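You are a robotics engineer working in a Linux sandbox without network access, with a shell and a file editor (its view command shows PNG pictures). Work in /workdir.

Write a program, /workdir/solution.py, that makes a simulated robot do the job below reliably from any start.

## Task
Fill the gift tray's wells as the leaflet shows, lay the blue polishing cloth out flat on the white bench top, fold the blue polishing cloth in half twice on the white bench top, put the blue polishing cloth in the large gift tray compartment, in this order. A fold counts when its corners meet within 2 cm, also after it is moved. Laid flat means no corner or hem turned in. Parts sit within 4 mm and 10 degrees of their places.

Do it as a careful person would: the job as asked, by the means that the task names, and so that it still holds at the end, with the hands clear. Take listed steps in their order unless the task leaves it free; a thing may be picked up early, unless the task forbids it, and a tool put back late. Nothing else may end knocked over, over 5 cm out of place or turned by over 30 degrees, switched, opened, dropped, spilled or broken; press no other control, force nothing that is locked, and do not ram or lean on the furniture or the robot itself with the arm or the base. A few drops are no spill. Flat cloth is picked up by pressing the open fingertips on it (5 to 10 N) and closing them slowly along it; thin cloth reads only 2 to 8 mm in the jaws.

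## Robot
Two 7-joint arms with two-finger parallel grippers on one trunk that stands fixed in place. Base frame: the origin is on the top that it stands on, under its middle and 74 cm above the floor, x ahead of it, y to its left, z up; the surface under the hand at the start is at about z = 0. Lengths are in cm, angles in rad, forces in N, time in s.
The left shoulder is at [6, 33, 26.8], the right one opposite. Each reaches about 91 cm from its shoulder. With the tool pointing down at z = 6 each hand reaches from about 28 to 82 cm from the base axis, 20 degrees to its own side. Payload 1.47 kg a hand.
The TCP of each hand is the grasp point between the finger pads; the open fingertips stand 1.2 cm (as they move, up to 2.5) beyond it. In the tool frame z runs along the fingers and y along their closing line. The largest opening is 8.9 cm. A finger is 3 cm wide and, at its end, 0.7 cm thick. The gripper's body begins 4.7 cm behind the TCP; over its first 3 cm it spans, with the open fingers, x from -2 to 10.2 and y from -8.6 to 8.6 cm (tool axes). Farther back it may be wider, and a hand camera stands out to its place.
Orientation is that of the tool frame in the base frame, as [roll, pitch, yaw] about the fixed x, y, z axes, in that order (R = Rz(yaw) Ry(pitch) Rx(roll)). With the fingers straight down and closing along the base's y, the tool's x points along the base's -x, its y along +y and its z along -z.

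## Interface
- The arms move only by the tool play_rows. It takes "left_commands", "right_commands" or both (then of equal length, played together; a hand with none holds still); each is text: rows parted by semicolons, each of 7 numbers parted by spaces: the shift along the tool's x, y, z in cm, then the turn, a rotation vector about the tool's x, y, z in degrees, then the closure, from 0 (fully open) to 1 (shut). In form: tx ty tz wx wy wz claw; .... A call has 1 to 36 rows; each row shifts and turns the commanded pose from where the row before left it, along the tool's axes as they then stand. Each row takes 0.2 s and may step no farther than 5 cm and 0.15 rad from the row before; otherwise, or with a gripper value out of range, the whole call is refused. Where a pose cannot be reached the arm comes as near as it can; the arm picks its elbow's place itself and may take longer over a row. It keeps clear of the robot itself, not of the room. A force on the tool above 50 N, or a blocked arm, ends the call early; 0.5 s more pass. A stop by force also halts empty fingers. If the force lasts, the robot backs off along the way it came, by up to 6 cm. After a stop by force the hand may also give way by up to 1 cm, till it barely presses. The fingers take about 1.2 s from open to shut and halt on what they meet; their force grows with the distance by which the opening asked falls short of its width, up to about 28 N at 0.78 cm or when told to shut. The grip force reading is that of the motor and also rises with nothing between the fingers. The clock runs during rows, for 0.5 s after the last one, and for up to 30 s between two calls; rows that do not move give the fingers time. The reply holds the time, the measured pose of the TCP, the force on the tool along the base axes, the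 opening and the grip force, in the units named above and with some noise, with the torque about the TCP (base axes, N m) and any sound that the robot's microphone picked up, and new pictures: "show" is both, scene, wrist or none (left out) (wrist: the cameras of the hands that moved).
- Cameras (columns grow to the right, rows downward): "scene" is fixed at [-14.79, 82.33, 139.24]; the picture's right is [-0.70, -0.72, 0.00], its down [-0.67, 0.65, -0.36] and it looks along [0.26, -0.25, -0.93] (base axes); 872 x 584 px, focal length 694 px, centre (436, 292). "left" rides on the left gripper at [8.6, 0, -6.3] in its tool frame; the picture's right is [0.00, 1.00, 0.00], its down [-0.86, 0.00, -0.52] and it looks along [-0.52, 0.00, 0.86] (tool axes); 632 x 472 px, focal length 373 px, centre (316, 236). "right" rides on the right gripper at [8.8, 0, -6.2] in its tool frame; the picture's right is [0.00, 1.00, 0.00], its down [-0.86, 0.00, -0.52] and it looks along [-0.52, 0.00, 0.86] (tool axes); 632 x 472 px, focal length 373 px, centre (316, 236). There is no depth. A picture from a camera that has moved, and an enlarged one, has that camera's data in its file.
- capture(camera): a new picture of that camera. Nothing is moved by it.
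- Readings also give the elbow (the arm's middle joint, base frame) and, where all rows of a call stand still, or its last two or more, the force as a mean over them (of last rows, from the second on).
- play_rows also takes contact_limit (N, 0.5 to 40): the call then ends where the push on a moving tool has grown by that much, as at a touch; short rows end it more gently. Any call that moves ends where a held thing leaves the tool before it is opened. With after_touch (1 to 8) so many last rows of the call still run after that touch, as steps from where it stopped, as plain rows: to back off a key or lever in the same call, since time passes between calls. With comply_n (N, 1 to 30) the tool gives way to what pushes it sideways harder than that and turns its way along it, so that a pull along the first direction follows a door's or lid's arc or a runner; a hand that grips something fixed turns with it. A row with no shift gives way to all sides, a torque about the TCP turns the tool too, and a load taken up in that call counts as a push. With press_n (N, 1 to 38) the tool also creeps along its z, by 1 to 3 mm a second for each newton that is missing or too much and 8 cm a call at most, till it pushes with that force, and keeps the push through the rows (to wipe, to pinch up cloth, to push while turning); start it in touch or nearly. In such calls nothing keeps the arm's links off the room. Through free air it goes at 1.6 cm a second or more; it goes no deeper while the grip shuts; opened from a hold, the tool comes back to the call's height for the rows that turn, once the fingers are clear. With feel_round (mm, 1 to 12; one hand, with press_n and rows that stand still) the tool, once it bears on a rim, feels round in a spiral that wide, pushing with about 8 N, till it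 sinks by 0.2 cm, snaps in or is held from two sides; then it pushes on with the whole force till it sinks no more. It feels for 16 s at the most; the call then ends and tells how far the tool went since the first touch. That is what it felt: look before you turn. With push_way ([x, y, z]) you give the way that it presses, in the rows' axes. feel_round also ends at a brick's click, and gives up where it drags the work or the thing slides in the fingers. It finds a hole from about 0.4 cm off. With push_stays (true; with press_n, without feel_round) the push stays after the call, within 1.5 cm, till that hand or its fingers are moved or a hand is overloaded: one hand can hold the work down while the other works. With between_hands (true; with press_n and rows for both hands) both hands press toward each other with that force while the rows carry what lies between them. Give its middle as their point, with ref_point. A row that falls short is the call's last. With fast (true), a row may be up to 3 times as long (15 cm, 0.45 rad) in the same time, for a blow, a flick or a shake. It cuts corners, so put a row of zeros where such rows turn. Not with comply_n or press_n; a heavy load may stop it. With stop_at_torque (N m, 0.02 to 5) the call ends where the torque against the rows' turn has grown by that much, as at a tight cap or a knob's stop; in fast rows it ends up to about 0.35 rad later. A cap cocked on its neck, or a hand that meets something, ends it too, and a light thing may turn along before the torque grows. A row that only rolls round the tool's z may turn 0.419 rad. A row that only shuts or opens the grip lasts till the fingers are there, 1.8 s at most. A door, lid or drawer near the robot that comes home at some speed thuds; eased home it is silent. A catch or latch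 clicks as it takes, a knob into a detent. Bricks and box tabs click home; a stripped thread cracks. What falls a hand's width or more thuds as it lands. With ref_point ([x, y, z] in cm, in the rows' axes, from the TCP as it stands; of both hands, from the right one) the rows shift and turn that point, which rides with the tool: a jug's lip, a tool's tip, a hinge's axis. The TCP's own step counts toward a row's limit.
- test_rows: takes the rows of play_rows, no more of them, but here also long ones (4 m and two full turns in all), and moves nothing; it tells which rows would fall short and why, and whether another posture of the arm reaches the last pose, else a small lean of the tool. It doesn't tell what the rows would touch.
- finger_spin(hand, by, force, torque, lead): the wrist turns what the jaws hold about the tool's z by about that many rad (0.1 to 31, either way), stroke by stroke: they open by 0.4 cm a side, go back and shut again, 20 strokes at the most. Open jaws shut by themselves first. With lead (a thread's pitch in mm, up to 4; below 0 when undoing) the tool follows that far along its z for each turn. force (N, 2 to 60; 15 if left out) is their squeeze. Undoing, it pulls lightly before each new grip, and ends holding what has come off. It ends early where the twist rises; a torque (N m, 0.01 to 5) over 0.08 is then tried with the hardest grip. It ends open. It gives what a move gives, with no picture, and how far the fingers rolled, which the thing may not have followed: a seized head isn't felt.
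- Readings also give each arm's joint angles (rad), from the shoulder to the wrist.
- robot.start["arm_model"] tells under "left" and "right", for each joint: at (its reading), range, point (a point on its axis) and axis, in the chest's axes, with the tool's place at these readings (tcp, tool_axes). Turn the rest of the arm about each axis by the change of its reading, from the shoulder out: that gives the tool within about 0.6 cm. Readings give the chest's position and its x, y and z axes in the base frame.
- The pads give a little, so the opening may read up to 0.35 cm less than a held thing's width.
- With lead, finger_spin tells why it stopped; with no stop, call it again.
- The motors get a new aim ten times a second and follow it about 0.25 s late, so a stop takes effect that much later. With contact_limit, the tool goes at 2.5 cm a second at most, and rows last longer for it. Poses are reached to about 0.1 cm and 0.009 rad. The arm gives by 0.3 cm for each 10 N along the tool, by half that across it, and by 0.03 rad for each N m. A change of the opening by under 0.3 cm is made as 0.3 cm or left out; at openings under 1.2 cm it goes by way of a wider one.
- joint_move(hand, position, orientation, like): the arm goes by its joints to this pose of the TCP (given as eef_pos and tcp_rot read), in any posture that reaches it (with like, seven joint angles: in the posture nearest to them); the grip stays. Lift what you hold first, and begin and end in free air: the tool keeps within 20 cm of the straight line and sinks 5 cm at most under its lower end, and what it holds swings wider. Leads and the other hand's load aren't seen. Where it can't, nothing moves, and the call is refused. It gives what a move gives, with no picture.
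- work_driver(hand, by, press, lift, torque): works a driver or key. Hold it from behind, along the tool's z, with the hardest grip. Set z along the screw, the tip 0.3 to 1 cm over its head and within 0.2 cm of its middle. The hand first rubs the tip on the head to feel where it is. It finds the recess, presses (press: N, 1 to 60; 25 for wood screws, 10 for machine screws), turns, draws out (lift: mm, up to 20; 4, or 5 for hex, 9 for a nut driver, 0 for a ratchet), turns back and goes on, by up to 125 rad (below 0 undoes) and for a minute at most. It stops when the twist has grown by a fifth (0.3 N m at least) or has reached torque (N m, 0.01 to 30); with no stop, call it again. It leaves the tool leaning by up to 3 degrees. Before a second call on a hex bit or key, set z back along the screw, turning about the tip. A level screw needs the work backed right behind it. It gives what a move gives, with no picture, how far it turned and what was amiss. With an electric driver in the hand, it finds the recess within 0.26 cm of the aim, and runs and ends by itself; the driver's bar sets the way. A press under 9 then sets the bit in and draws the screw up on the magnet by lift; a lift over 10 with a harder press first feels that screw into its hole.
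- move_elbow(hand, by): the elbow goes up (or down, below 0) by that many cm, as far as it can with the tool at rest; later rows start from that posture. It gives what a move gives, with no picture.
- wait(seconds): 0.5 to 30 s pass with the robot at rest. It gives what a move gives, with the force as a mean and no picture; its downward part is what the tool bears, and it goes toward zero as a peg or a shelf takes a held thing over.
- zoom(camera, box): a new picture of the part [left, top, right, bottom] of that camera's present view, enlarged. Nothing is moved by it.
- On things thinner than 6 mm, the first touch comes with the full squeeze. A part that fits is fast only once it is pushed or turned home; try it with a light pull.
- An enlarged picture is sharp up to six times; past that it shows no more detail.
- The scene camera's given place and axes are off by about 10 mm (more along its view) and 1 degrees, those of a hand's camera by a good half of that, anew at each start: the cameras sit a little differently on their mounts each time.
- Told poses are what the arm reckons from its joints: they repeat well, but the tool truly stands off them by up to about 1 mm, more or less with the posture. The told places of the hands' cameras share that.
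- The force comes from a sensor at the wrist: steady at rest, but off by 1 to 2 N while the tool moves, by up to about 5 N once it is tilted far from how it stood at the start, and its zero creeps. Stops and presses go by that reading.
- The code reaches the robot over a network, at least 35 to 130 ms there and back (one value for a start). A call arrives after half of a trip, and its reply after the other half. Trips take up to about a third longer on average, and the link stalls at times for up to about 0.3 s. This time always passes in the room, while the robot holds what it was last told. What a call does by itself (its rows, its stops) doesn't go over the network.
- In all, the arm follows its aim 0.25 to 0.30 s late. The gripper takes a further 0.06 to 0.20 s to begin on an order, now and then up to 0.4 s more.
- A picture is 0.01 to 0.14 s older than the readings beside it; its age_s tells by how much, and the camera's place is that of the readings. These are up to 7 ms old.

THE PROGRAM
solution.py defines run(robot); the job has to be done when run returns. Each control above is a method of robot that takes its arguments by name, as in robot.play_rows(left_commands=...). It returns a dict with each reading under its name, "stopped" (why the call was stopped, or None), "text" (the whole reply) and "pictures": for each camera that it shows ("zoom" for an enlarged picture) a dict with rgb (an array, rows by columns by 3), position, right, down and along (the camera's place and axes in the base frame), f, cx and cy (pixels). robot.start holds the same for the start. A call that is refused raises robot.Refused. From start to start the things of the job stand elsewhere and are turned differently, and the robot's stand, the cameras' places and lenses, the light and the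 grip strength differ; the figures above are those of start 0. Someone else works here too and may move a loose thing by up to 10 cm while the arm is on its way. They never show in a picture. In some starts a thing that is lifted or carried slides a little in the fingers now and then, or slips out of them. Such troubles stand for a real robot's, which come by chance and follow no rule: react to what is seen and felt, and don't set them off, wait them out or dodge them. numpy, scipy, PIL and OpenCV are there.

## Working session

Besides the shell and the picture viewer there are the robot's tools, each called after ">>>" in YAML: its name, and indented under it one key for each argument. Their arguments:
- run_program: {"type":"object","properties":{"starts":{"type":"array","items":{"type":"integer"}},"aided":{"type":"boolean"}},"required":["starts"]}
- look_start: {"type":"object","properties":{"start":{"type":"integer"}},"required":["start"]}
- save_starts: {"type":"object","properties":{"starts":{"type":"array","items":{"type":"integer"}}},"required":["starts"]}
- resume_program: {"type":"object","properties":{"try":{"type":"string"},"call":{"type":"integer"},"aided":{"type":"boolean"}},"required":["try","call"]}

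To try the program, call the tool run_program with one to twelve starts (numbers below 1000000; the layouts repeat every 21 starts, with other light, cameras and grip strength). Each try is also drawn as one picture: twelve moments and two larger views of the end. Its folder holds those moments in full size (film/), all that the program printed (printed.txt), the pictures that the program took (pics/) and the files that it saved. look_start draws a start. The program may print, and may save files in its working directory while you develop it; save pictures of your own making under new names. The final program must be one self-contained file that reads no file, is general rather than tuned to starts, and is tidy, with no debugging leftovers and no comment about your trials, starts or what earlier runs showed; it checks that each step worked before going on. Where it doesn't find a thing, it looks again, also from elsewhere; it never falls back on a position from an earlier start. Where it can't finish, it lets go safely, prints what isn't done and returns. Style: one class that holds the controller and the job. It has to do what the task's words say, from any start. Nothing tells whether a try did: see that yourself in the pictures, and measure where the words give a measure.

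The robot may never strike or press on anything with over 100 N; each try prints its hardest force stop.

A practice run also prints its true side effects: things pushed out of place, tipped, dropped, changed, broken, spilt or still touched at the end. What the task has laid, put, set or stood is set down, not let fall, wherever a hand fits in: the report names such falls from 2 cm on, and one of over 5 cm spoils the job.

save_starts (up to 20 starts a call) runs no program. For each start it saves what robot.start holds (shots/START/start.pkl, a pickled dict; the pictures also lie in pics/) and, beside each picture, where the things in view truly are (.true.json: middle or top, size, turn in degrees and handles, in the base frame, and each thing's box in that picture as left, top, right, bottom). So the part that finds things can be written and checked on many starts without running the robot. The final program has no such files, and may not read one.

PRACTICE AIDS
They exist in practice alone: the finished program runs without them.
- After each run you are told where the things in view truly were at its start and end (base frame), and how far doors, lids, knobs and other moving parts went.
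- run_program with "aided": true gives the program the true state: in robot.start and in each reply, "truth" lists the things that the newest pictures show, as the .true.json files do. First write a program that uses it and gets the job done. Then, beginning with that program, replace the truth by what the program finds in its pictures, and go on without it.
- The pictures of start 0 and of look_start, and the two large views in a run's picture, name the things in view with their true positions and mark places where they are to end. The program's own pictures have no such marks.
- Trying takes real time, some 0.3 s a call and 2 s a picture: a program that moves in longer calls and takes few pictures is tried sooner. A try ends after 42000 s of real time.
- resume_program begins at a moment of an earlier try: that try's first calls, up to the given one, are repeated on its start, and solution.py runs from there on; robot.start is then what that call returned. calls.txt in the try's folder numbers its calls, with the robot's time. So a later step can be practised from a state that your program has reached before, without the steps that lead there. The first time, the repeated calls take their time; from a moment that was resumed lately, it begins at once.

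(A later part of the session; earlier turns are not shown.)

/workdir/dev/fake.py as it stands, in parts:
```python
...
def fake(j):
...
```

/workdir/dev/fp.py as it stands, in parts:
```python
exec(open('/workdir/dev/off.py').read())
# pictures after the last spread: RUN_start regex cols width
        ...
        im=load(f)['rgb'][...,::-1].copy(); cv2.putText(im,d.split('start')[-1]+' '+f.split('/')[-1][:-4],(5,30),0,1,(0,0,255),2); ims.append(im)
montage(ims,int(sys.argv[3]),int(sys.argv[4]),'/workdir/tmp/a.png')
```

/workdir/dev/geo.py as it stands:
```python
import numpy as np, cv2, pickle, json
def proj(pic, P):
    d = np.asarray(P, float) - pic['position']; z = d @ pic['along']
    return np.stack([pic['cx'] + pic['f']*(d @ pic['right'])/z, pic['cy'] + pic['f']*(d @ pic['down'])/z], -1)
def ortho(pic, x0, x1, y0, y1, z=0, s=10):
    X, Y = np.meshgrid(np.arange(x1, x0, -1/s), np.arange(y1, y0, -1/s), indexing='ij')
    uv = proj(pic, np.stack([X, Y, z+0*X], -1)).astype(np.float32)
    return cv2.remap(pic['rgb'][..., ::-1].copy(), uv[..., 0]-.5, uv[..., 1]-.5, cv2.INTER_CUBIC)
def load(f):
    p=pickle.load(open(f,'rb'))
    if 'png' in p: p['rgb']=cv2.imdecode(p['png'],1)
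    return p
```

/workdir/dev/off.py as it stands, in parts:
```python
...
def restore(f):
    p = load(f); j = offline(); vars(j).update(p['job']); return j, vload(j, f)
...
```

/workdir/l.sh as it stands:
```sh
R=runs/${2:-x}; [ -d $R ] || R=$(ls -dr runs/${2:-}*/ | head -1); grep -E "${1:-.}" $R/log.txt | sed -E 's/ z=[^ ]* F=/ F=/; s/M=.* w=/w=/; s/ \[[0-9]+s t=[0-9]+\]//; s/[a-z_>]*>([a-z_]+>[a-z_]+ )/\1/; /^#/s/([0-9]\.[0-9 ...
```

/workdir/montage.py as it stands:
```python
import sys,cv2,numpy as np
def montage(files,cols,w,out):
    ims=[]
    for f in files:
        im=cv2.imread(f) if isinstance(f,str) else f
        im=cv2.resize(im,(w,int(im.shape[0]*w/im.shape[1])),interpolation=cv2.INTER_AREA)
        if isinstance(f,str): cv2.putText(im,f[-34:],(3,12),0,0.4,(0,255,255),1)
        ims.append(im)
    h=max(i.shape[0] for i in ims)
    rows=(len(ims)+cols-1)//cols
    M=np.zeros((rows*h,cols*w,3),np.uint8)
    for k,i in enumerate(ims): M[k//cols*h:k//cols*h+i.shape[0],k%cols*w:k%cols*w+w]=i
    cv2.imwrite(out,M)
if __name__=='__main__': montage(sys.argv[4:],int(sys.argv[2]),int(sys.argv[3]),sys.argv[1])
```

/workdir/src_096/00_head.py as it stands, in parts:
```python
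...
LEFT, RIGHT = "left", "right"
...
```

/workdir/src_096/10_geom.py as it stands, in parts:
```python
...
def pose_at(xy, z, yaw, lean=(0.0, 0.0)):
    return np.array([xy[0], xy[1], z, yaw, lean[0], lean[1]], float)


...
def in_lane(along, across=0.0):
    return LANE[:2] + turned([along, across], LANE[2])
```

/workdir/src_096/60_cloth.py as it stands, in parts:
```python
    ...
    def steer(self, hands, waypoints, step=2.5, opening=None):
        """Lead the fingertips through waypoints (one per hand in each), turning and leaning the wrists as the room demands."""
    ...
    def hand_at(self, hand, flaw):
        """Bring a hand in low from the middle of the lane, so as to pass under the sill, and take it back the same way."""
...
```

```bash
cd /workdir; python3 dev/su.py '096_*' | sed -E 's/<NR [^ ]* hand ([a-z_]*>)*([a-z_]+>[a-z_]*)>?/<NR \2>/g; s/ k[0-9.]+ s[0-9.]+//g' | cut -c1-2300; python3 dev/fv.py '096_*'
```

```text
== 51 OPEN [#215 0.85 m19.9] 0:1.1 <NR hand_at>> <NR hand_at>> <NR hand_at>> [#226 0.86 m20.6] -90:1.3 [#237 0.87 m20.8] <NEAR SILL 0.35 left __enter__>hand_at>steer> <NEAR SILL 0.10 left ee_corner>along_diagonal>steer> FL(0.5,0.2|c3 0.4,0.4) FR(0.9,0.2|c0 0.8,0.2) -45:0.9 FR(0.9,0.8|c0 2.0,0.3) LAY [#291 0.95 m27.1] 0:1.2 0:1.3 [#308 0.96 m27.1] FL(0.1,-0.3|c2 0.0,0.1) FR(0.5,0.1|c1 0.6,0.8) -45:0.5 FR(0.5,0.6|c1 0.5,0.7) [#342 0.96 m27.1] LAY [#367 0.92 m25.6] 0:2.4 0:2.5 0:2.7 0:2.7 [#398 1.01 m28.2] FL(0.4,1.4|c3 0.5,1.8) <NR hand_at>> [#413 1.01 m28.4] NL(0.2,0.3|c2 0.1,0.5) NR(0.4,0.4|c1 0.5,0.6) [#436 1.01 m28.4] FOLD
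== 52 OPEN [#236 0.89 m22.6] <NR hand_at>> <NR hand_at>> [#240 0.89 m22.4] -90:1.3 -90:2.4 [#258 0.88 m22.6] FL(0.9,1.0|c3 1.6,2.1) U FL(0.1,0.6|c3 0.1,0.7) FR(-0.0,0.3|c0 3.2,0.3) [#293 0.88 m22.8] LAY [#318 1.01 m28.6] FL(0.4,0.0|c2 0.3,0.1) FR(1.0,1.0|c1 1.0,1.4) U FR(0.2,0.5|c1 0.2,0.9) [#352 1.00 m28.5] NL(0.5,-0.1|c3 0.4,0.1) <NR left hand <genexpr>>lies_low>__enter__>hand_at> LAY [#387 1.00 m28.4] FL(0.8,1.3|c3 0.8,1.5) U FL(0.1,1.0|c3 0.2,1.1) FR(0.5,0.7|c0 0.6,1.0) -45:0.5 FR(0.5,0.7|c0 0.5,1.0) [#431 1.01 m28.7] NL(0.4,0.1|c2 0.2,0.3) <NR left hand <genexpr>>lies_low>__enter__>hand_at> LAY [#466 1.02 m28.4] FL(0.4,0.1|c2 0.3,0.2) FR(1.3,1.3|c1 1.5,2.0) U FR(0.2,0.6|c1 0.3,0.8) [#501 1.02 m28.4] NL(0.3,-0.0|c3 0.3,0.1) <NR left hand <genexpr>>lies_low>__enter__>hand_at> LAY [#536 0.85 m22.5] 0:3.8 0:4.0 0:4.9 0:5.2 0:5.6 [#572 1.00 m28.4] <NR hand_at>> [#576 1.00 m28.2] FL(0.7,0.7|c3 1.3,1.3) 45:0.7 FL(0.3,-4.1|c3 1.0,1.4) FR(0.3,0.3|c0 0.3,0.3) [#609 1.01 m28.3] LAY [#634 0.95 m26.9] 0:1.8 0:1.7 0:1.4 0:1.0 [#663 0.95 m26.9] FL(0.3,0.4|c2 0.3,0.7) FR(1.1,1.1|c1 1.1,1.5) U FR(0.3,0.7|c1 0.4,1.0) [#698 0.96 m26.8] LAY [#723 1.01 m28.6] 90:1.2 [#734 1.04 m29.1] FL(0.7,1.2|c3 1.4,2.5) U FL(0.7,2.0|c3 1.0,2.5) <the left hand fell short of its goal sharpen>__enter__>hand_at>steer>follow> [#763 1.03 m29.0] NL(0.2,-0.2|c2 0.0,0.1) <NR left hand <genexpr>>lies_low>__enter__>hand_at> LAY [#798 0.97 m27.3] 0:1.1 [#809 0.97 m27.2] 90:1.1 [#820 0.96 m26.3] FL(0.2,0.4|c2 0.2,0.7) FR(1.1,1.1|c1 1.2,1.5) U FR(0.4,0.8|c1 0.5,1.1) [#854 0.96 m26.3] OPEN FL(0.6,1.6|c2 1.3,3.3) U FL(0.2,1.2|c2 0.4,1.7) FR(0.7,-5.1|c3 6.6,1.1) -45:0.7 FR(1.3,-0.7|c3 7.4,0.8) LAY [#967 1.00 m28.8] -90:2.4 [#978 0.99 m28.6] FL(0.6,1.1|c1 0.5,1.4) U FL(0.5,1.6|c1 0.3,1.8) FR(-0.0,0.3|c0 -0.0,0.7) [#1014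 0.99 m28.6] LAY [#1039 1.02 m28.6] FL(0.2,0.8|c2 0.2,0.8) FR(1.6,1.0|c3 2.9,1.5) -45:1.6 FR(1.6,1.5|c3 2.4,2.6) LAY [#1093 1.00 m28.0] FL(0.5,0.8|c1 0.5,1.0) U FL(0.3,-0.3|c1 0.2,0.1) FR(0.3,0.6|c0 0.1,0.8) [#1127 1.00 m27.9] LAY [#1153 1.01 m28.3] 0:1.1 [#1164 1.02 m28.7] FL(0.2,0.4|c2 0.2,0.7) <NR hand_at>> [#1179 1.02 m28.8] NL(0.7,-0.1|c1 0.7,0.1) NR(0.3,-0.2|c0 0.2,0.2) [#1202 1.02 m28.7] FOLD
== 53 OPEN <NR stroke>> FL(0.3,0.7|c1 3.7,0.1) FR(0.4,-0.2|c0 1.3,0.8) [#259 0.66] <NR touch_down>> FL(0.2,0.1|c1 3.8,0.1) FR(0.4,0.1|c0 1.2,0.8) [#291 0.66] OPEN [#341 0.88 m25.8] 0:1.2 0:2.1 [#358 0.89 m26.7] 90:1.6 90:1.3 90:1.9 [#381 0.91 m26.9] -90:1.8 -90:1.3 -90:1.2 [#405 0.96 m27.8] FL(0.6,0.6|c1 0.7,0.9) 45:0.6 FL(0.6,0.6|c1 0.7,0.9) FR(0.4,-0.1|c2 0.4,0.1) [#437 0.96 m27.9] NL(-0.1,0.1|c0 -0.1,0.1) <NR left hand <genexpr>>lies_low>__enter__>hand_at> LAY [#472 1.01 m28.4] FL(0.5,0.4|c0 0.5,0.4) 45:0.5 FL(0.4,0.3|c0 0.5,0.4) <NEAR SILL 0.03 left ee_corner>along_diagonal>steer> FR(0.6,0.6|c3 0.7,0.9) -45:0.6 FR(0.6,1.0|c3 0.7,0.9) [#513 1.01 m28.4] NL(0.4,-0.1|c1 0.4,0.1) <NR left hand <genexpr>>lies_low>__enter__>hand_at> LAY [#548 1.03 m29.0] FL(0.7,0.6|c1 0.8,0.9) 45:0.7 FL(0.7,0.7|c1 0.8,0.9) FR(0.3,-0.1|c2 0.3,0.1) [#580 1.03 m29.1] NL(0.3,-0.0|c0 0.2,0.1) <NR left hand <genexpr>>lies_low>__enter__>hand_at> LAY [#615 0.95 m25.0] FL(0.4,0.1|c0 0.4,0.4) FR(0.6,0.9|c3 0.6,1.2) U FR(1.1,1.8|c3 1.0,2.0) LAY [#671 0.89 m25.2] 0:2.5 0:2.5 0:2.7 0:2.8 0:4.5 [#707 1.00 m28.5] 0:1.6 [#719 1.01 m28.6] FL(0.6,1.4|c1 1.0,1.8) U FL(0.3,1.0|c1 0.6,1.2) <NR hand_at>> [#744 1.01 m28.5] NL(0.3,0.1|c0 0.3,0.2) NR(2.0,0.0|c3 3.1,0.1) LAY [#787 0.94 m26.2] <NEAR SILL -1.14 left __enter__>hand_at>steer> FL(0.3,0.4|c0 0.4,0.9) FR(0.7,0.8|c3 0.8,1.2) U FR(1.2,0.7|c3 1.5,1.4) LAY [#842 1.00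 m28.2] 0:2.3 [#854 1.02 m28.4] FL(0.5,1.5|c1 0.5,1.6) U FL(0.2,0.9|c1 0.1,1.1) FR(0.2,0.6|c2 0.2,0.8) [#887 1.01 m28.3] NL(0.3,-0.0|c0 0.3,0.1) <NR left hand <genexpr>>lies_low>__enter__>hand_at> LAY [#922 0.99 m27.2] FL(0.4,0.8|c0 0.4,0.9) FR(0.7,1.0|c3 0.7,1.2) U <NEAR SILL 0.28 left uncurl>along_diagonal>steer> FR(1.5,0.9|c3 1.6,1.2) OPEN FL(2.1,2.0|c0 6.8,0.8) 45:2.1 FL(2.7,0.4|c0 5.3,1.4) FR(1.0,0.4|c1 3.2,0.7) -45:1.0 <NEAR SILL 0.24 left rpen>_smooth>stroke_out>stroke> FR(0.3,-23.4|c1 5.2,0.3) LAY
== 54 OPEN <NR touch_down>> [#211 0.86 m24.6] 0:2.1 0:3.9 <NR hand_at>> <NR hand_at>> 0:4.2 [#235 0.89 m25.1] 0:2.9 <NR hand_at>> <NR hand_at>> 0:3.6 [#253 0.89 m25.2] 90:1.1 [#264 0.89 m25.3] FL(0.1,0.2|c2 1.8,0.1) FR(0.8,0.1|c1 0.7,0.4) -45:0.8 FR(1.1,0.1|c1 1.0,0.2) LAY [#318 1.00 m28.5] FL(1.7,1.4|c3 2.5,2.1) 45:1.7 FL(1.6,1.2|c3 2.4,2.2) 45:1.6 FL(1.7,1.3|c3 2.4,2.2) FR(0.2,0.5|c0 0.1,0.7) LAY [#381 1.01 m28.8] FL(0.3,0.5|c2 0.4,0.9) FR(0.4,1.6|c1 0.5,1.6) [#406 1.01 m28.8] NL(1.7,0.4|c3 3.7,0.5) LAY [#441 1.00 m28.2] FL(1.4,0.7|c3 3.5,1.3) 45:1.4 <NEAR SILL 0.28 left rpen>_smooth>stroke_out>stroke> FL(1.7,1.0|c3 2.8,2.7) FR(0.2,0.6|c0 0.2,0.7) LAY [#496 1.00 m28.5] FL(0.3,0.3|c2 0.3,0.4) FR(1.9,1.2|c1 3.1,1.3) -45:1.9 FR(1.9,1.6|c1 2.5,2.4) LAY [#552 1.00 m28.5] FL(1.8,0.9|c3 2.7,2.5) 45:1.8 <NR stroke>> FR(0.2,0.6|c0 0.3,1.0) LAY [#597 1.00 m28.4] FL(0.2,0.6|c2 0.3,0.8) FR(1.7,1.3|c1 2.9,1.2) -45:1.7 FR(1.9,1.1|c1 3.0,2.3) LAY FL(0.4,-0.4|c3 4.6,0.1) FR(0.4,0.6|c0 0.5,0.9) [#675 0.62] OPEN <stopped in row 11 (right hand): the held thing left the tool open_out>hang>steer> OPEN [#796 0.89 m24.5] 0:1.8 0:3.2 0:3.5 [#819 0.95 m26.7] 90:1.3 [#830 0.95 m26.7] -90:1.3 -90:1.2 [#850 0.95 m26.9] -90:1.4 [#861 0.95 m26.8] FL(1.5,1.1|c3 1.9,2.1) U FL(0.6,1.4|c3 0.8,1.6) U FL(0.7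,1.6|c3 0.6,1.7) FR(0.6,0.7|c0 0.6,0.9) -45:0.6 FR(0.6,1.0|c0 0.5,1.2) [#917 0.96 m26.8] NL(0.5,-0.1|c2 0.5,0.1) <NR left hand <genexpr>>lies_low>__enter__>hand_at> LAY [#952 1.00 m28.7] FL(0.3,0.8|c2 0.2,0.9) FR(1.6,0.9|c1 2.5,2.0) -45:1.6 FR(1.6,0.8|c1 2.4,2.2) LAY [#1007 1.00 m28.4] FL(0.7,1.1|c3 0.8,1.4) U FL(0.6,1.4|c3 0.7,1.6) U FL(0.6,1.3|c3 0.6,1.4) FR(0.2,0.7|c0 0.2,0.8) [#1053 0.99 m28.2] NL(0.6,0.1|c2 0.5,0.1) <NR left hand <genexpr>>lies_low>__enter__>hand_at> LAY
== 55 OPEN <NR touch_down>> OPEN [#284 0.83 m23.6] 0:1.5 0:1.6 0:2.4 0:3.4 0:3.9 [#319 0.85 m24.4] 90:2.5 90:1.5 [#336 0.85 m24.4] -90:1.4 -90:2.3 -90:4.0 [#360 0.86 m24.6] FL(1.1,0.9|c3 1.5,0.1) U FL(1.2,0.9|c3 1.5,0.1) FR(0.4,0.5|c2 1.7,0.2) LAY [#415 1.00 m28.1] FL(0.8,1.1|c0 0.8,1.3) U FL(0.8,1.0|c0 0.8,1.3) FR(0.5,0.5|c1 0.6,0.9) -45:0.5 FR(0.5,0.6|c1 0.6,0.9) LAY [#479 1.02 m28.9] FL(1.5,1.0|c3 1.6,0.4) U FL(1.5,1.0|c3 1.7,0.2) FR(0.2,0.5|c2 0.3,0.8) LAY [#534 1.01 m28.1] FL(0.8,0.6|c0 0.7,0.7) 45:0.8 FL(0.7,0.5|c0 0.6,0.8) FR(1.2,0.5|c1 1.5,1.3) -45:1.2 FR(0.5,0.5|c1 0.7,1.0) -45:0.5 FR(0.5,0.5|c1 0.7,1.0) [#585 1.02 m28.3] NL(1.2,0.2|c3 1.7,1.0) LAY [#620 1.02 m28.3] FL(1.4,0.9|c3 1.8,0.2) U FL(1.2,-1.1|c3 1.6,0.2) 45:1.2 FL(1.1,0.6|c3 1.6,0.1) 45:1.1 FL(0.9,-0.4|c3 1.5,0.1) 45:0.9 FL(1.0,0.8|c3 1.5,0.1) FR(0.2,0.5|c2 0.2,0.8) LAY [#703 1.02 m28.3] FL(0.8,0.6|c0 0.8,0.9) 45:0.8 FL(0.7,0.5|c0 0.8,0.9) 45:0.7 FL(0.6,0.7|c0 0.7,0.8) FR(1.0,0.6|c1 1.3,1.4) -45:1.0 FR(0.9,1.1|c1 1.4,1.5) U FR(0.8,2.0|c1 1.3,2.4) U FR(0.6,-0.0|c1 0.5,0.1) -45:0.6 FR(1.0,-0.3|c1 0.9,0.1) LAY [#815 1.02 m28.5] FL(1.4,0.9|c3 1.5,0.2) U FL(1.9,0.7|c3 2.0,0.5) FR(0.3,0.5|c2 0.3,0.7) LAY [#870 1.02 m28.8] FL(0.7,0.4|c0 0.7,0.8) 45:0.7 FL(0.6,0.4|c0 0.6,0.8) 45:0.6 FL(0.6,0.6|c0 0.6,0.8) FR(0.2,0.4|c1 0.1,0.3) [#912 1.02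 m28.8] NL(1.5,0.2|c3 1.8,0.9) OPEN [#1016 0.88 m22.7] 0:1.8 0:3.3 0:4.2 0:5.3 [#1045 0.96 m26.9] FL(0.3,-0.1|c1 0.3,0.1) FR(-0.0,0.4|c0 -0.0,0.2) [#1070 0.96 m26.8] NL(1.1,1.3|c2 1.2,2.0) NR(0.9,0.5|c3 1.4,0.1) [#1093 0.96 m26.9] FOLD
== 56 OPEN FL(0.1,-25.3|c3 -2.9,0.1) FR(-0.7,-3.5|c0 -2.5,0.8) [#236 0.56] <NR touch_down>> <NR hand_at>> <NR hand_at>> OPEN <NR touch_down>> OPEN <NR touch_down>> FL(1.0,1.4|c3 4.5,0.1) U <stopped in row 15 (left hand): the held thing left the tool _unc>uncurl>along_di> FR(0.4,1.3|c3 4.4,0.1) <the right hand fell short of its goal bite>touch_down>travel>move>follow> FL(3.2,1.1|c3 6.4,0.1) 45:3.2 FL(0.9,-3.9|c3 6.3,0.1) 45:0.9 FL(0.9,0.0|c3 6.4,0.1) FR(0.4,0.7|c3 4.0,0.1) OPEN [#391 0.87 m21.5] 0:3.1 0:5.2 0:4.2 [#415 0.97 m27.9] 0:1.3 [#426 0.97 m27.8] -90:1.7 <NR stroke>> [#435 0.97 m27.8] FL(0.7,1.1|c0 0.7,1.3) U FL(0.5,0.7|c0 0.5,0.8) 45:0.5 FL(0.3,0.1|c0 0.3,0.4) FR(1.0,0.3|c3 1.1,0.6) -45:1.0 FR(1.0,0.4|c3 1.1,0.6) LAY [#508 0.99 m28.0] FL(0.3,0.6|c1 0.2,0.9) FR(0.3,0.8|c2 0.5,1.0) [#532 0.99 m28.1] LAY [#557 1.00 m28.4] FL(0.4,0.4|c0 0.3,0.5) FR(0.8,1.1|c3 0.9,1.4) U FR(0.1,0.1|c3 -0.0,0.2) [#591 1.00 m28.6] NL(0.3,-0.0|c1 0.3,0.1) <NR left hand <genexpr>>lies_low>__enter__>hand_at> LAY [#626 1.00 m28.4] FL(0.9,0.8|c1 1.1,1.2) U FL(0.4,1.6|c1 0.3,1.8) FR(0.4,0.7|c2 0.4,0.9) [#660 1.00 m28.4] LAY [#685 0.99 m28.0] FL(0.5,0.3|c0 0.4,0.4) 45:0.5 FL(0.4,0.3|c0 0.4,0.4) FR(0.7,1.0|c3 0.8,1.3) U FR(0.1,0.0|c3 -0.0,0.3) [#728 0.99 m27.8] NL(0.3,0.1|c1 0.2,0.1) NR(0.4,0.0|c2 0.3,0.1) [#751 0.98 m27.8] FOLD
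== 57 <the pot couldn't be seated <lambda>>fill_wells>
== 58 OPEN [#264 0.82 m24.3] 0:1.7 0:1.7 0:2.9 0:3.4 0:2.9 [#299 0.82 m24.2] 90:1.4 90:1.5 90:2.2 90:3.2 90:4.3 [#334 0.83 m24.1] -90:1.1 -90:1.4 -90:2.2 -90:3.2 -90:4.3 [#370 0.82 m24.0] FL(0.8,1.2|c3 0.8,1.4) U FL(0.2,0.7|c3 0.2,0.8) FR(0.3,0.1|c2 0.2,0.1) [#405 0.83 m24.0] LAY [#430 0.99 m28.2] FL(0.2,1.3|c0 0.1,1.3) FR(0.8,1.1|c1 0.8,1.3) U FR(0.2,0.7|c1 0.1,0.9) [#466 0.99 m28.2] NL(1.4,0.1|c3 2.8,0.1) LAY [#501 1.01 m28.4] FL(1.2,2.1|c3 1.0,2.2) U FL(0.1,-1.0|c3 0.2,1.1) FR(0.6,1.1|c2 0.5,1.2) U FR(0.6,1.2|c2 0.5,1.3) [#548 1.00 m28.5] NL(0.1,0.1|c0 0.0,0.1) <NR left hand <genexpr>>lies_low>__enter__>hand_at> LAY [#583 0.99 m28.1] FL(1.5,0.8|c0 2.9,0.7) U FL(2.0,0.9|c0 3.2,0.9) FR(0.6,1.4|c1 0.5,1.4) U FR(0.4,-0.1|c1 0.2,0.1) LAY [#649 0.99 m27.9] FL(1.1,0.6|c3 1.8,1.4) 45:1.1 FL(1.1,1.3|c3 1.1,1.5) FR(0.7,1.2|c2 0.7,1.2) U <stopped in row 15 (left hand): the held thing left the tool _unc>uncurl>along_di> LAY [#706 0.98 m28.2] FL(1.6,1.0|c0 3.0,1.2) 45:1.6 FL(1.4,1.2|c0 2.8,1.2) U FL(2.1,1.6|c0 3.5,1.3) FR(1.1,1.5|c1 1.1,1.6) U FR(0.9,1.3|c1 0.9,1.5) U FR(1.1,1.6|c1 1.0,1.7) LAY [#793 0.99 m28.4] FL(0.4,1.2|c3 0.5,1.5) FR(0.3,1.0|c2 0.3,1.0) [#817 0.99 m28.4] NL(1.2,0.9|c0 2.9,1.1) LAY [#852 1.00 m28.3] FL(1.4,1.1|c0 2.9,1.0) U FL(2.0,0.8|c0 3.7,1.0) FR(0.9,1.4|c1 1.0,1.6) U FR(0.5,1.6|c1 0.4,1.7) U FR(0.1,0.1|c1 0.1,0.2) OPEN [#952 0.82 m22.7] 0:7.1 [#964 0.83 m24.1] 90:3.8 90:4.9 90:3.2 90:3.7 90:4.3 [#1000 0.84 m23.5] -90:3.8 -90:3.4 -90:3.1 -90:5.0 -90:4.2 <NR stroke>> [#1034 0.88 m25.4] -90:1.8 -90:2.1 -90:2.8 -90:2.6 [#1064 0.91 m26.1] -90:2.1 -90:1.9 [#1084 0.92 m26.3] FL(0.2,0.1|c3 0.1,0.1) FR(0.8,1.7|c0 2.6,0.8) U
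== 59 OPEN [#208 0.91 m24.3] 0:1.7 0:5.7 [#225 0.96 m27.2] FL(1.1,0.4|c3 1.0,0.4) 45:1.1 FL(1.0,0.1|c3 1.0,0.3) FR(0.1,3.0|c0 0.4,2.9) LAY [#279 0.96 m25.5] FL(0.0,-0.0|c2 -0.1,0.1) FR(0.9,1.1|c1 1.0,1.4) U FR(0.2,0.6|c1 0.1,0.7) [#315 0.96 m25.6] LAY [#340 0.99 m28.1] FL(0.3,0.5|c3 0.3,0.7) FR(-0.2,0.3|c0 -0.2,0.5) [#363 0.99 m28.2] NL(0.0,0.5|c2 -0.0,0.7) NR(1.1,0.4|c1 2.5,0.1) LAY [#407 0.98 m25.7] FL(0.1,-0.2|c2 -0.1,0.1) FR(1.0,1.7|c1 1.0,1.9) U FR(0.2,0.3|c1 0.2,0.6) [#442 0.98 m26.2] LAY [#467 0.99 m27.9] FL(0.5,0.6|c3 0.4,0.7) 45:0.5 FL(0.4,0.6|c3 0.4,0.8) FR(-0.1,0.1|c0 -0.1,0.6) [#499 0.99 m28.0] NL(0.0,0.7|c2 0.0,0.8) NR(1.0,0.3|c1 2.4,0.1) LAY [#543 1.01 m28.5] FL(-0.0,-0.3|c2 -0.1,0.1) FR(1.1,1.4|c1 1.1,1.7) U FR(0.4,-0.4|c1 0.4,0.7) [#578 1.02 m28.8] NL(0.5,0.5|c3 0.5,0.5) NR(-0.1,0.1|c0 -0.2,0.1) [#601 1.02 m28.7] FOLD
== 60 <no upright ring was found <lambda>>fill_wells>pick_up>approach>seek>
== 61 OPEN <the cloth slipped out of the fingers pack_cloth>open_out>hang> OPEN <NR touch_down>> OPEN <the cloth slipped out of the fingers pack_cloth>open_out>hang> OPEN <NR touch_down>> <NR touch_down>> OPEN FL(2.0,0.7|c1 2.2,1.5) 45:2.0 FL(1.6,1.0|c1 1.7,1.2) 45:1.6 FL(1.6,1.0|c1 1.6,1.3) FR(0.7,-0.9|c2 2.5,0.1) -45:0.6 FR(1.0,-9.4|c2 2.9,0.2) LAY [#416 0.96 m26.5] FL(0.4,0.0|c0 0.4,0.1) FR(0.4,0.3|c3 0.3,0.2) [#440 0.96 m26.6] LAY [#465 0.97 m28.0] 0:1.3 [#476 0.99 m27.8] FL(0.5,1.3|c1 0.4,1.4) U FL(0.2,0.3|c1 0.2,0.4) FR(0.5,1.1|c2 0.5,1.4) U FR(0.6,1.1|c2 0.5,1.5) [#522 1.00 m28.3] LAY [#547 1.01 m28.1] FL(0.4,-0.1|c0 0.4,0.1) FR(0.4,0.1|c3 0.3,0.2) [#571 1.01 m28.0] NL(0.2,0.0|c1 0.1,0.1) <NR left hand <genexpr>>lies_low>__enter__>hand_at> LAY [#606 1.01 m28.5] FL(0.7,1.0|c1 0.7,1.2) U FL(0.2,0.8|c1 0.2,1.0) <the left hand fell short of its goal sharpen>__enter__>hand_at>steer>follow>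 [#635 1.01 m28.4] NL(0.3,0.5|c0 0.4,0.8) NR(0.4,0.6|c3 0.3,0.7) [#658 1.01 m28.4] FOLD [#768 0.33] <the cloth isn't folded neatly pack_cloth>see_folded> OPEN <NR touch_down>> <NR touch_down>> <NR touch_down>> <NR touch_down>> <NR touch_down>> <NR touch_down>> <NR touch_down>> <NR touch_down>> <NR touch_down>> <NR touch_down>> <NR touch_down>> <NR touch_down>> <the cloth couldn't be pinched pack_cloth>open_out>draw_out> OPEN <NR touch_down>> <NR touch_down>> <NR touch_down>> <NR touch_down>> <NR touch_down>> <NR touch_down>> <NR touch_down>> <NR touch_down>> <NR touch_down>> <NR touch_down>> <NR touch_down>> <NR touch_down>> <the cloth couldn't be pinched pack_cloth>open_out>draw_out> OPEN <NR touch_down>> <NR touch_down>> <NR touch_down>> <NR touch_down>> <NR touch_down>> <NR touch_down>> <NR touch_down>> <NR touch_down>> <NR touch_down>> <NR touch_down>> <NR touch_down>> <NR touch_down>> <the cloth couldn't be pinched pack_cloth>open_out>draw_out> OPEN <NR touch_down>> <NR touch_down>> <NR touch_down>> <NR touch_down>> <NR touch_down>> <NR touch_down>> <NR touch_down>> <NR touch_down>> <NR touch_down>> <NR touch_down>> <NR touch_down>> <NR touch_down>> <the cloth couldn't be pinched pack_cloth>open_out>draw_out> OPEN <NR touch_down>> <NR touch_down>> <NR touch_down>> <NR touch_down>> <NR touch_down>> <NR touch_down>> <NR touch_down>> <NR touch_down>> <NR touch_down>> <NR 
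== 62 OPEN FL(1.3,0.7|c1 1.2,0.4) 45:1.3 FL(0.8,0.0|c1 0.7,0.2) 45:0.8 FL(0.7,-0.2|c1 0.6,0.1) FR(1.0,0.3|c0 1.5,1.9) -45:1.0 FR(0.7,2.0|c0 1.6,2.2) U FR(1.0,1.7|c0 1.2,1.9) LAY [#291 0.99 m28.2] FL(0.9,1.4|c2 0.8,1.3) U FL(0.8,1.0|c2 0.8,1.1) U FL(1.4,0.5|c2 1.7,1.7) FR(1.4,1.2|c3 1.4,1.9) U FR(0.2,-1.2|c3 0.3,0.4) LAY [#368 1.00 m28.2] FL(0.7,0.2|c1 0.6,0.4) 45:0.7 FL(0.6,0.2|c1 0.5,0.3) FR(0.1,0.0|c0 0.1,0.1) [#401 1.01 m28.2] NL(0.5,0.0|c2 0.4,0.2) <NR left hand <genexpr>>lies_low>__enter__>hand_at> LAY [#436 1.02 m28.8] FL(0.4,0.3|c2 0.4,0.5) FR(0.7,1.1|c3 0.7,1.4) U FR(0.1,0.0|c3 0.1,0.5) [#472 1.02 m28.8] NL(0.4,0.6|c1 0.3,0.7) <NR left hand <genexpr>>lies_low>__enter__>hand_at> LAY [#507 1.00 m27.9] FL(0.8,0.3|c1 0.6,0.2) 45:0.8 FL(0.8,0.2|c1 0.7,0.1) FR(0.4,-0.1|c0 0.4,0.1) [#540 1.01 m28.5] NL(0.3,-0.1|c2 0.3,0.1) <NR left hand <genexpr>>lies_low>__enter__>hand_at> LAY [#575 1.01 m28.2] FL(0.4,0.2|c2 0.4,0.4) FR(0.6,0.9|c3 0.6,1.2) U FR(1.6,0.2|c3 0.3,3.3) LAY [#631 1.01 m28.5] FL(0.7,0.1|c1 0.6,0.1) 45:0.7 FL(0.8,0.2|c1 0.7,0.1) FR(0.1,0.0|c0 0.1,0.1) [#663 1.02 m28.6] NL(0.4,0.1|c2 0.3,0.1) <NR left hand <genexpr>>lies_low>__enter__>hand_at> LAY [#698 1.02 m28.6] FL(0.3,0.8|c2 0.3,0.9) FR(0.8,0.9|c3 0.8,1.1) U FR(0.1,0.3|c3 0.0,0.4) [#733 1.01 m28.6] NL(0.5,0.6|c1 0.5,0.8) <NR left hand <genexpr>>lies_low>__enter__>hand_at> OPEN <NR stroke>> OPEN <NR stroke>> OPEN <NR stroke>> OPEN <NR touch_down>> OPEN
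51 shsh bench u -0.6  0.0  0.1  0.4 v -0.1 -0.2  0.5 -0.1 z 0.1 0.2 0.8 1.1 | tray u -1.0  0.1  0.5  0.4 v -0.2 -0.2  0.3  0.0 z 0.6 0.6 1.0 1.7
55 shsh bench u -8.3 -3.5  6.9  5.1 v -10.0 -13.5 12.9 10.6 z 0.5 0.1 1.0 0.1
56 hshs bench u  0.3 -0.2  0.2 -0.2 v -0.1  0.5 -0.1 -0.2 z 0.6 0.7 0.7 1.1 | tray u -0.5 -0.2  0.4  0.2 v  0.3  0.3 -0.2 -0.5 z 1.1 1.2 1.2 1.4
59 hshs bench u -0.0 -0.7  1.0 -0.2 v -0.3  0.2  0.4 -0.4 z 0.1 0.4 0.4 1.2 | tray u -0.5 -0.1  0.6  0.1 v  0.3 -0.2  0.4 -0.5 z 0.6 0.9 1.1 1.4
61 shsh bench u -1.1  0.2  0.2  0.7 v  0.5  0.6  0.2 -1.2 z 0.1 0.4 0.5 1.3 | tray u -0.2 -8.1  6.3  2.0 v 10.0 -7.1 -12.8 10.0 z 0.6 0.6 0.1 1.2
```

```bash
cd /workdir; grep -B3 -m1 'RAISE no room.*lies_low' runs/096_start52/log.txt | cut -c1-250| sed -E 's/ z=.* q3/ q3/'; cat > tmp/f8.py <<'E'
exec(open('dev/off.py').read()); exec(open('dev/fake.py').read())
j,v=restore('runs/096_start52/c360.pkl'); fake(j)
j.steer([LEFT],[[pose_at(in_lane(-1.5),5,-160,(0,18))]])
c=SimpleNamespace(xy=np.array([17.,17]),inward=21,lack=0.3)
with j.hand_at(LEFT,c): pass
E
python3 tmp/f8.py 2>&1 | grep -v '^ ' | tail; echo; sh l.sh '' 096_start57 | tail -14; echo; grep -B8 -A3 'left the tool' runs/096_start60/log.txt | sed -E 's/ z=.* w=/ w=/' | tr -s ' ' | cut -c1-170 | tail -14; echo; grep -A400 '^SHORT' runs/096_start61/log.txt | grep -E '^(SHORT|CLOTH|TRAY)|take_overhang>grip' | sed -E 's/ z=.* w=/ w=/' | tr -s ' '| cut -c1-170 | uniq | head -22; grep -h -B3 'fell short of its goal sharpen\|NEAR SILL -1.14' runs/096_start{52,53,61}/log.txt | sed -E 's/ z=.* q3/ q3/' | tr -s ' ' | cut -c1-200
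```

```text
CLOTH [[14.6, 18.6, 0.1], [40.1, 6.5, 0.9], [52.7, 31.9, 0.1], [26.4, 43.5, 0.1]] open 0.96 top 1.5
CORNER 135 lack 0.48 h -0.1 c3 in 0.4 lat -0.6 z 0.1
#361 [1089s t=643] __exit__>hand_at>steer l [  33.23   26.4     7.51 -161.45   -1.07   18.19] q3,7=0.2,-0.1
    !! RAISE no room for the left hand <genexpr>>lies_low>__enter__>hand_at>best_way
0s steer m=1.1 [  33   26    7 -160    0   18]
0s _gh>travel m=7.3 [  27   -4   26 -120    0    0]
0s hand_at>travel m=2.9 [  33   26    7 -249    0    0]
0s __enter__>hand_at>steer m=0.4 [  24   20    5 -249    0    0]
0s __exit__>hand_at>steer m=0.4 [  33   26    7 -249   -1   18]

 try: f(robot)
 ~^^^^^^^
 File "solution.py", line 1577, in run
 j.work(); print('DONE')
 ~~~~~~^^
 File "solution.py", line 1437, in work
 self.fill_wells()
 ~~~~~~~~~~~~~~~^^
 File "solution.py", line 1570, in <lambda>
 GiftPacker.fill_wells = lambda j: (_fw(j), LOG('FILLED', j.filled))
 ~~~^^^
 File "solution.py", line 962, in fill_wells
 raise RuntimeError(f"the {well.kind} couldn't be seated")
<run_path>.RuntimeError: the pot couldn't be seated

#143 cap left work>fill_wells>pick_up>approach>look
#144 [213s t=219] fill_wells>pick_up>move l [ 48.49 38.36 8.32 -134.97 -0.15 -0.02] w=5.5,g=0.1 q3,7=0.6,0.7
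#145 [215s t=222] work>fill_wells>pick_up l [ 48.42 38.57 3.58 -134.97 -0.06 0.06] w=5.5,g=0.0 q3,7=0.6,0.9
#146 [216s t=223] fill_wells>pick_up>move l [ 48.45 38.39 3.66 -134.97 -0.06 0.06] w=5.5,g=0.0 q3,7=0.6,0.9
#147 [218s t=225] fill_wells>pick_up>grip l [ 48.45 38.4 3.66 -135.02 0.06 -0.47] w=4.02,g=20.6 q3,7=0.6,0.9
#149 cap left work>fill_wells>pick_up>look
#150 [222s t=229] work>fill_wells>pick_up l [ 48.6 38.62 8.23 -135.02 0.35 0.06] w=4.02,g=20.3 q3,7=0.6,0.7
#151 [224s t=230] fill_wells>deliver>carry l [ 44.21 42.13 13.95 -135.08 0.02 0.31] w=3.08,g=0.1 q3,7=0.6,0.5
 !! stopped in row 5 (left hand): the held thing left the tool; the commanded pose is now the measured one
#152 [225s t=232] fill_wells>deliver>let_go>grip l [ 44.21 42.14 13.96 -135.08 0.1 0.23] w=4.49,g=0.1 q3,7=0.6,0.5
#153 [226s t=232] deliver>let_go>move l [ 44.21 42.14 13.96 -135.08 0.1 0.23] w=4.49,g=0.0 q3,7=0.6,0.5
#155 cap left work>fill_wells>look

SHORT c1 0.3 z1.0 | c2 -0.1 z1.0 | c3 0.2 z0.7 | c0 0.6 z0.8
CLOTH [[38.6, 39.7, 0.9], [50.0, 34.0, 1.0], [39.0, 7.5, 0.9], [26.9, 13.9, 0.7]] open 0.45 top 11.3
CLOTH [[42.3, 39.1, 0.1], [42.6, 37.7, 1.3], [32.2, 10.7, 1.4], [32.7, 11.7, 0.3]] open 0.47 top 3.0
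CLOTH [[42.8, 38.6, 0.1], [43.0, 37.2, 1.4], [32.1, 10.6, 1.4], [32.7, 11.7, 0.3]] open 0.5 top 1.8
CLOTH [[6.7, 56.9, 0.1], [7.9, 57.5, 1.5], [36.5, 53.6, 1.4], [35.3, 53.9, 0.3]] open 0.5 top 1.6
CLOTH [[-6.6, 55.7, -1.1], [-6.2, 56.6, 1.2], [22.7, 57.8, 1.3], [21.5, 57.8, 0.3]] open 0.5 top 1.6
#702 [2964s t=1494] pack_cloth>fold_across>take_overhang>grip l [ -7.77 52.49 0.65 -90.17 -77.73 -0.08] w=0.27,g=3.5 q3,7=-2.3,-0.8
#703 [2968s t=1495] pack_cloth>fold_across>take_overhang>grip l [ -7.77 52.49 0.65 -90.17 -77.73 -0.08] w=0.27,g=3.9 q3,7=-2.3,-0.8
CLOTH [[22.6, 56.1, 3.4], [22.7, 56.7, 0.6], [22.9, 57.9, 0.4], [21.5, 57.9, 0.1]] open 0.26 top 3.4
CLOTH [[23.4, 56.1, 1.7], [22.8, 57.3, 0.5], [22.9, 57.9, 0.4], [21.5, 57.9, 0.2]] open 0.27 top 2.1
CLOTH [[23.4, 56.1, 1.3], [22.9, 57.5, 0.5], [22.9, 57.9, 0.4], [21.5, 57.9, 0.1]] open 0.27 top 2.0
TRAY [13.94 77.34 10.62]
CLOTH [[7.7, 56.0, 1.3], [7.2, 57.4, 0.5], [7.2, 57.8, 0.4], [5.9, 57.7, 0.1]] open 0.25 top 2.2
#743 [3083s t=1572] pack_cloth>lay_in_tray>take_overhang>grip l [ -7.74 52.69 0.63 -89.91 -77.5 -0.28] w=0.92,g=24.3 q3,7=-2.3,-0.8
#744 [3086s t=1573] pack_cloth>lay_in_tray>take_overhang>grip l [ -7.74 52.69 0.64 -89.91 -77.5 -0.28] w=0.92,g=24.7 q3,7=-2.3,-0.8
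CLOTH [[7.2, 65.5, 6.1], [7.1, 56.3, 0.1], [6.3, 56.8, 0.1], [5.3, 67.7, 7.8]] open 0.14 top 20.6
CLOTH [[12.0, 85.4, 6.7], [18.4, 63.7, 0.5], [3.8, 66.0, 2.3], [9.9, 85.7, 8.4]] open 0.25 top 20.6
CLOTH [[10.8, 86.8, 1.2], [18.5, 64.9, 0.1], [3.4, 68.4, 0.6], [9.0, 86.5, 0.6]] open 0.31 top 5.6
CLOTH [[10.8, 86.8, 1.2], [18.5, 64.9, 0.1], [3.4, 68.4, 0.6], [9.0, 86.5, 0.6]] open 0.32 top 5.5
CLOTH [[10.8, 86.8, 1.2], [18.5, 64.9, 0.1], [3.4, 68.4, 0.6], [8.6, 86.5, 0.6]] open 0.31 top 5.5
CLOTH [[10.8, 86.8, 1.2], [18.5, 64.9, 0.1], [3.4, 68.4, 0.6], [8.6, 86.5, 0.6]] open 0.32 top 5.6
#756 [2347s t=1507] hand_at>travel>move l [33.32 25.58 6.51 19.57 0.24 0.18] q3,7=1.8,-1.6
#757 [2349s t=1510] __enter__>hand_at>steer l [ 32.7 26.07 5.08 13.73 -13.44 9.75] q3,7=2.7,-2.7
 !! left hand OOR: row 3 (row 3: the arm would meet the robot's body; short by 0.3 cm and 0.07 rad)
 !! RAISE the left hand fell short of its goal sharpen>__enter__>hand_at>steer>follow
--
FRAME area 0.94 mid [35.55 22.22] h -20 sides [29.54 26.21 28.74 26.17] skew 0.5 stray 2.4 blunt [0.75 0.58 0.32 0.23]
#788 [2976s t=1678] hand_at>travel>move l [ 33.26 25.77 6.49 -66.9 -0.35 0.29] q3,7=0.9,1.8
#789 [2978s t=1680] __enter__>hand_at>steer l [ 46.47 27.92 4.52 -67.52 10.86 -1.67] q3,7=2.2,1.7
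 !! NEAR SILL -1.14 left __enter__>hand_at>steer
--
#628 [2712s t=1336] hand_at>travel>move l [33.35 25.62 6.43 25.82 -0.29 0.21] q3,7=1.8,-1.5
#629 [2712s t=1337] __enter__>hand_at>steer l [32.92 26.11 5.54 24.34 -8.01 12.51] q3,7=1.6,-1.7
 !! left hand OOR: row 3 (row 3: the arm would meet the robot's body; short by 0.5 cm and 0.105 rad)
 !! RAISE the left hand fell short of its goal sharpen>__enter__>hand_at>steer>follow
```

```bash
cd /workdir; for r in $(ls runs | grep -E '^09[1-6]_'); do grep 'take_overhang>grip' runs/$r/log.txt | sed -n '2p;4p' | sed -E 's/.* w=([0-9.]*),g=([0-9.]*).*/\1\/\2/' | tr '\n' ' ' | sed "s/$/($r) /"; done; echo; grep -E 'grip|RAISE|!!' runs/096_start57/log.txt | sed -E 's/ z=.* w=/ w=/; s/\[[0-9]+s t=[0-9]+\]//; s/q3.*//' | tr -s ' ' | cut -c1-130 | sed -n '5,14p'; python3 - <<'E'
exec(open('/workdir/dev/off.py').read())
ims=[]
fs=lambda s:sorted(glob.glob(f'/workdir/runs/096_start{s}/c*.pkl'),key=lambda f:int(f.split('/c')[-1][:-4]))
n=lambda f:int(f.split('/c')[-1][:-4])
for f in [f for f in fs(61) if 704<n(f)<750]+[f for f in fs(57) if 'pick_up>look' in pickle.load(open(f,'rb'))['who']][2:5]+fs(57)[-1:]+fs(60)[-2:]:
    im=load(f)['rgb'][...,::-1].copy(); cv2.putText(im,f.split('start')[-1][:-4],(5,30),0,1,(0,0,255),2); ims.append(im)
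montage(ims,4,380,'/workdir/tmp/a.png')
E
```

```text
0.23/22.6 0.35/22.9 (091_start39) 0.23/20.9 0.35/20.8 (091_start40) 0.24/26.9 0.32/12.0 (091_start41) 0.29/5.8 0.36/28.4 (091_start42) 0.29/4.3 0.41/9.2 (091_start43) 0.26/9.2 0.33/24.8 (091_start44) 0.24/27.5 0.33/27.8 (091_start46) 0.19/28.4 0.35/27.8 (091_start47) 0.21/28.0 (091_start48) 0.23/27.8 0.32/27.8 (091_start50) 0.23/27.9 0.33/17.7 (093_start29) 0.2/27.8 0.36/28.0 (095_start29) 0.32/5.9 0.37/28.4 (096_start51) 0.23/8.1 0.31/28.0 (096_start56) 0.23/24.6 0.34/25.0 (096_start59) 0.27/3.9 0.92/24.7 (096_start61) 
#77 fill_wells>pick_up>grip l [ 26.55 32.19 3.57 -89.75 11.09 -0.64] w=4.15,g=26.3 
#83 fill_wells>deliver>let_go>grip l [ 12.02 70.13 4.34 -90.33 -0.04 -0.23] w=4.45,g=0.1 
#94 fill_wells>pick_up>grip l [ 12.19 70.16 4.14 -134.79 0.1 0.06] w=4.01,g=25.6 
#103 fill_wells>deliver>let_go>grip l [ 12.13 70.32 4.14 134.79 -0.07 -0.39] w=4.49,g=0.1 
#115 fill_wells>pick_up>grip l [ 12.1 70.53 4.11 -135.08 -0.23 0.23] w=4.01,g=25.1 
#124 fill_wells>deliver>let_go>grip l [ 12.17 70.2 4.1 135.19 0.02 0.11] w=4.49,g=0.1 
#136 fill_wells>pick_up>grip l [ 12.18 70.38 4.05 -134.79 -0.1 -0.06] w=4.01,g=25.4 
#145 fill_wells>deliver>let_go>grip l [ 12.14 70.23 4.04 134.68 0.35 -0.22] w=4.49,g=0.0 
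#156 fill_wells>pick_up>grip l [ 12.1 70.39 4.13 -134.51 -0.02 -0.06] w=4.01,g=25.1 
#165 fill_wells>deliver>let_go>grip l [ 12.08 70.22 4.12 134.91 0.43 -0.14] w=4.49,g=0.1 
```

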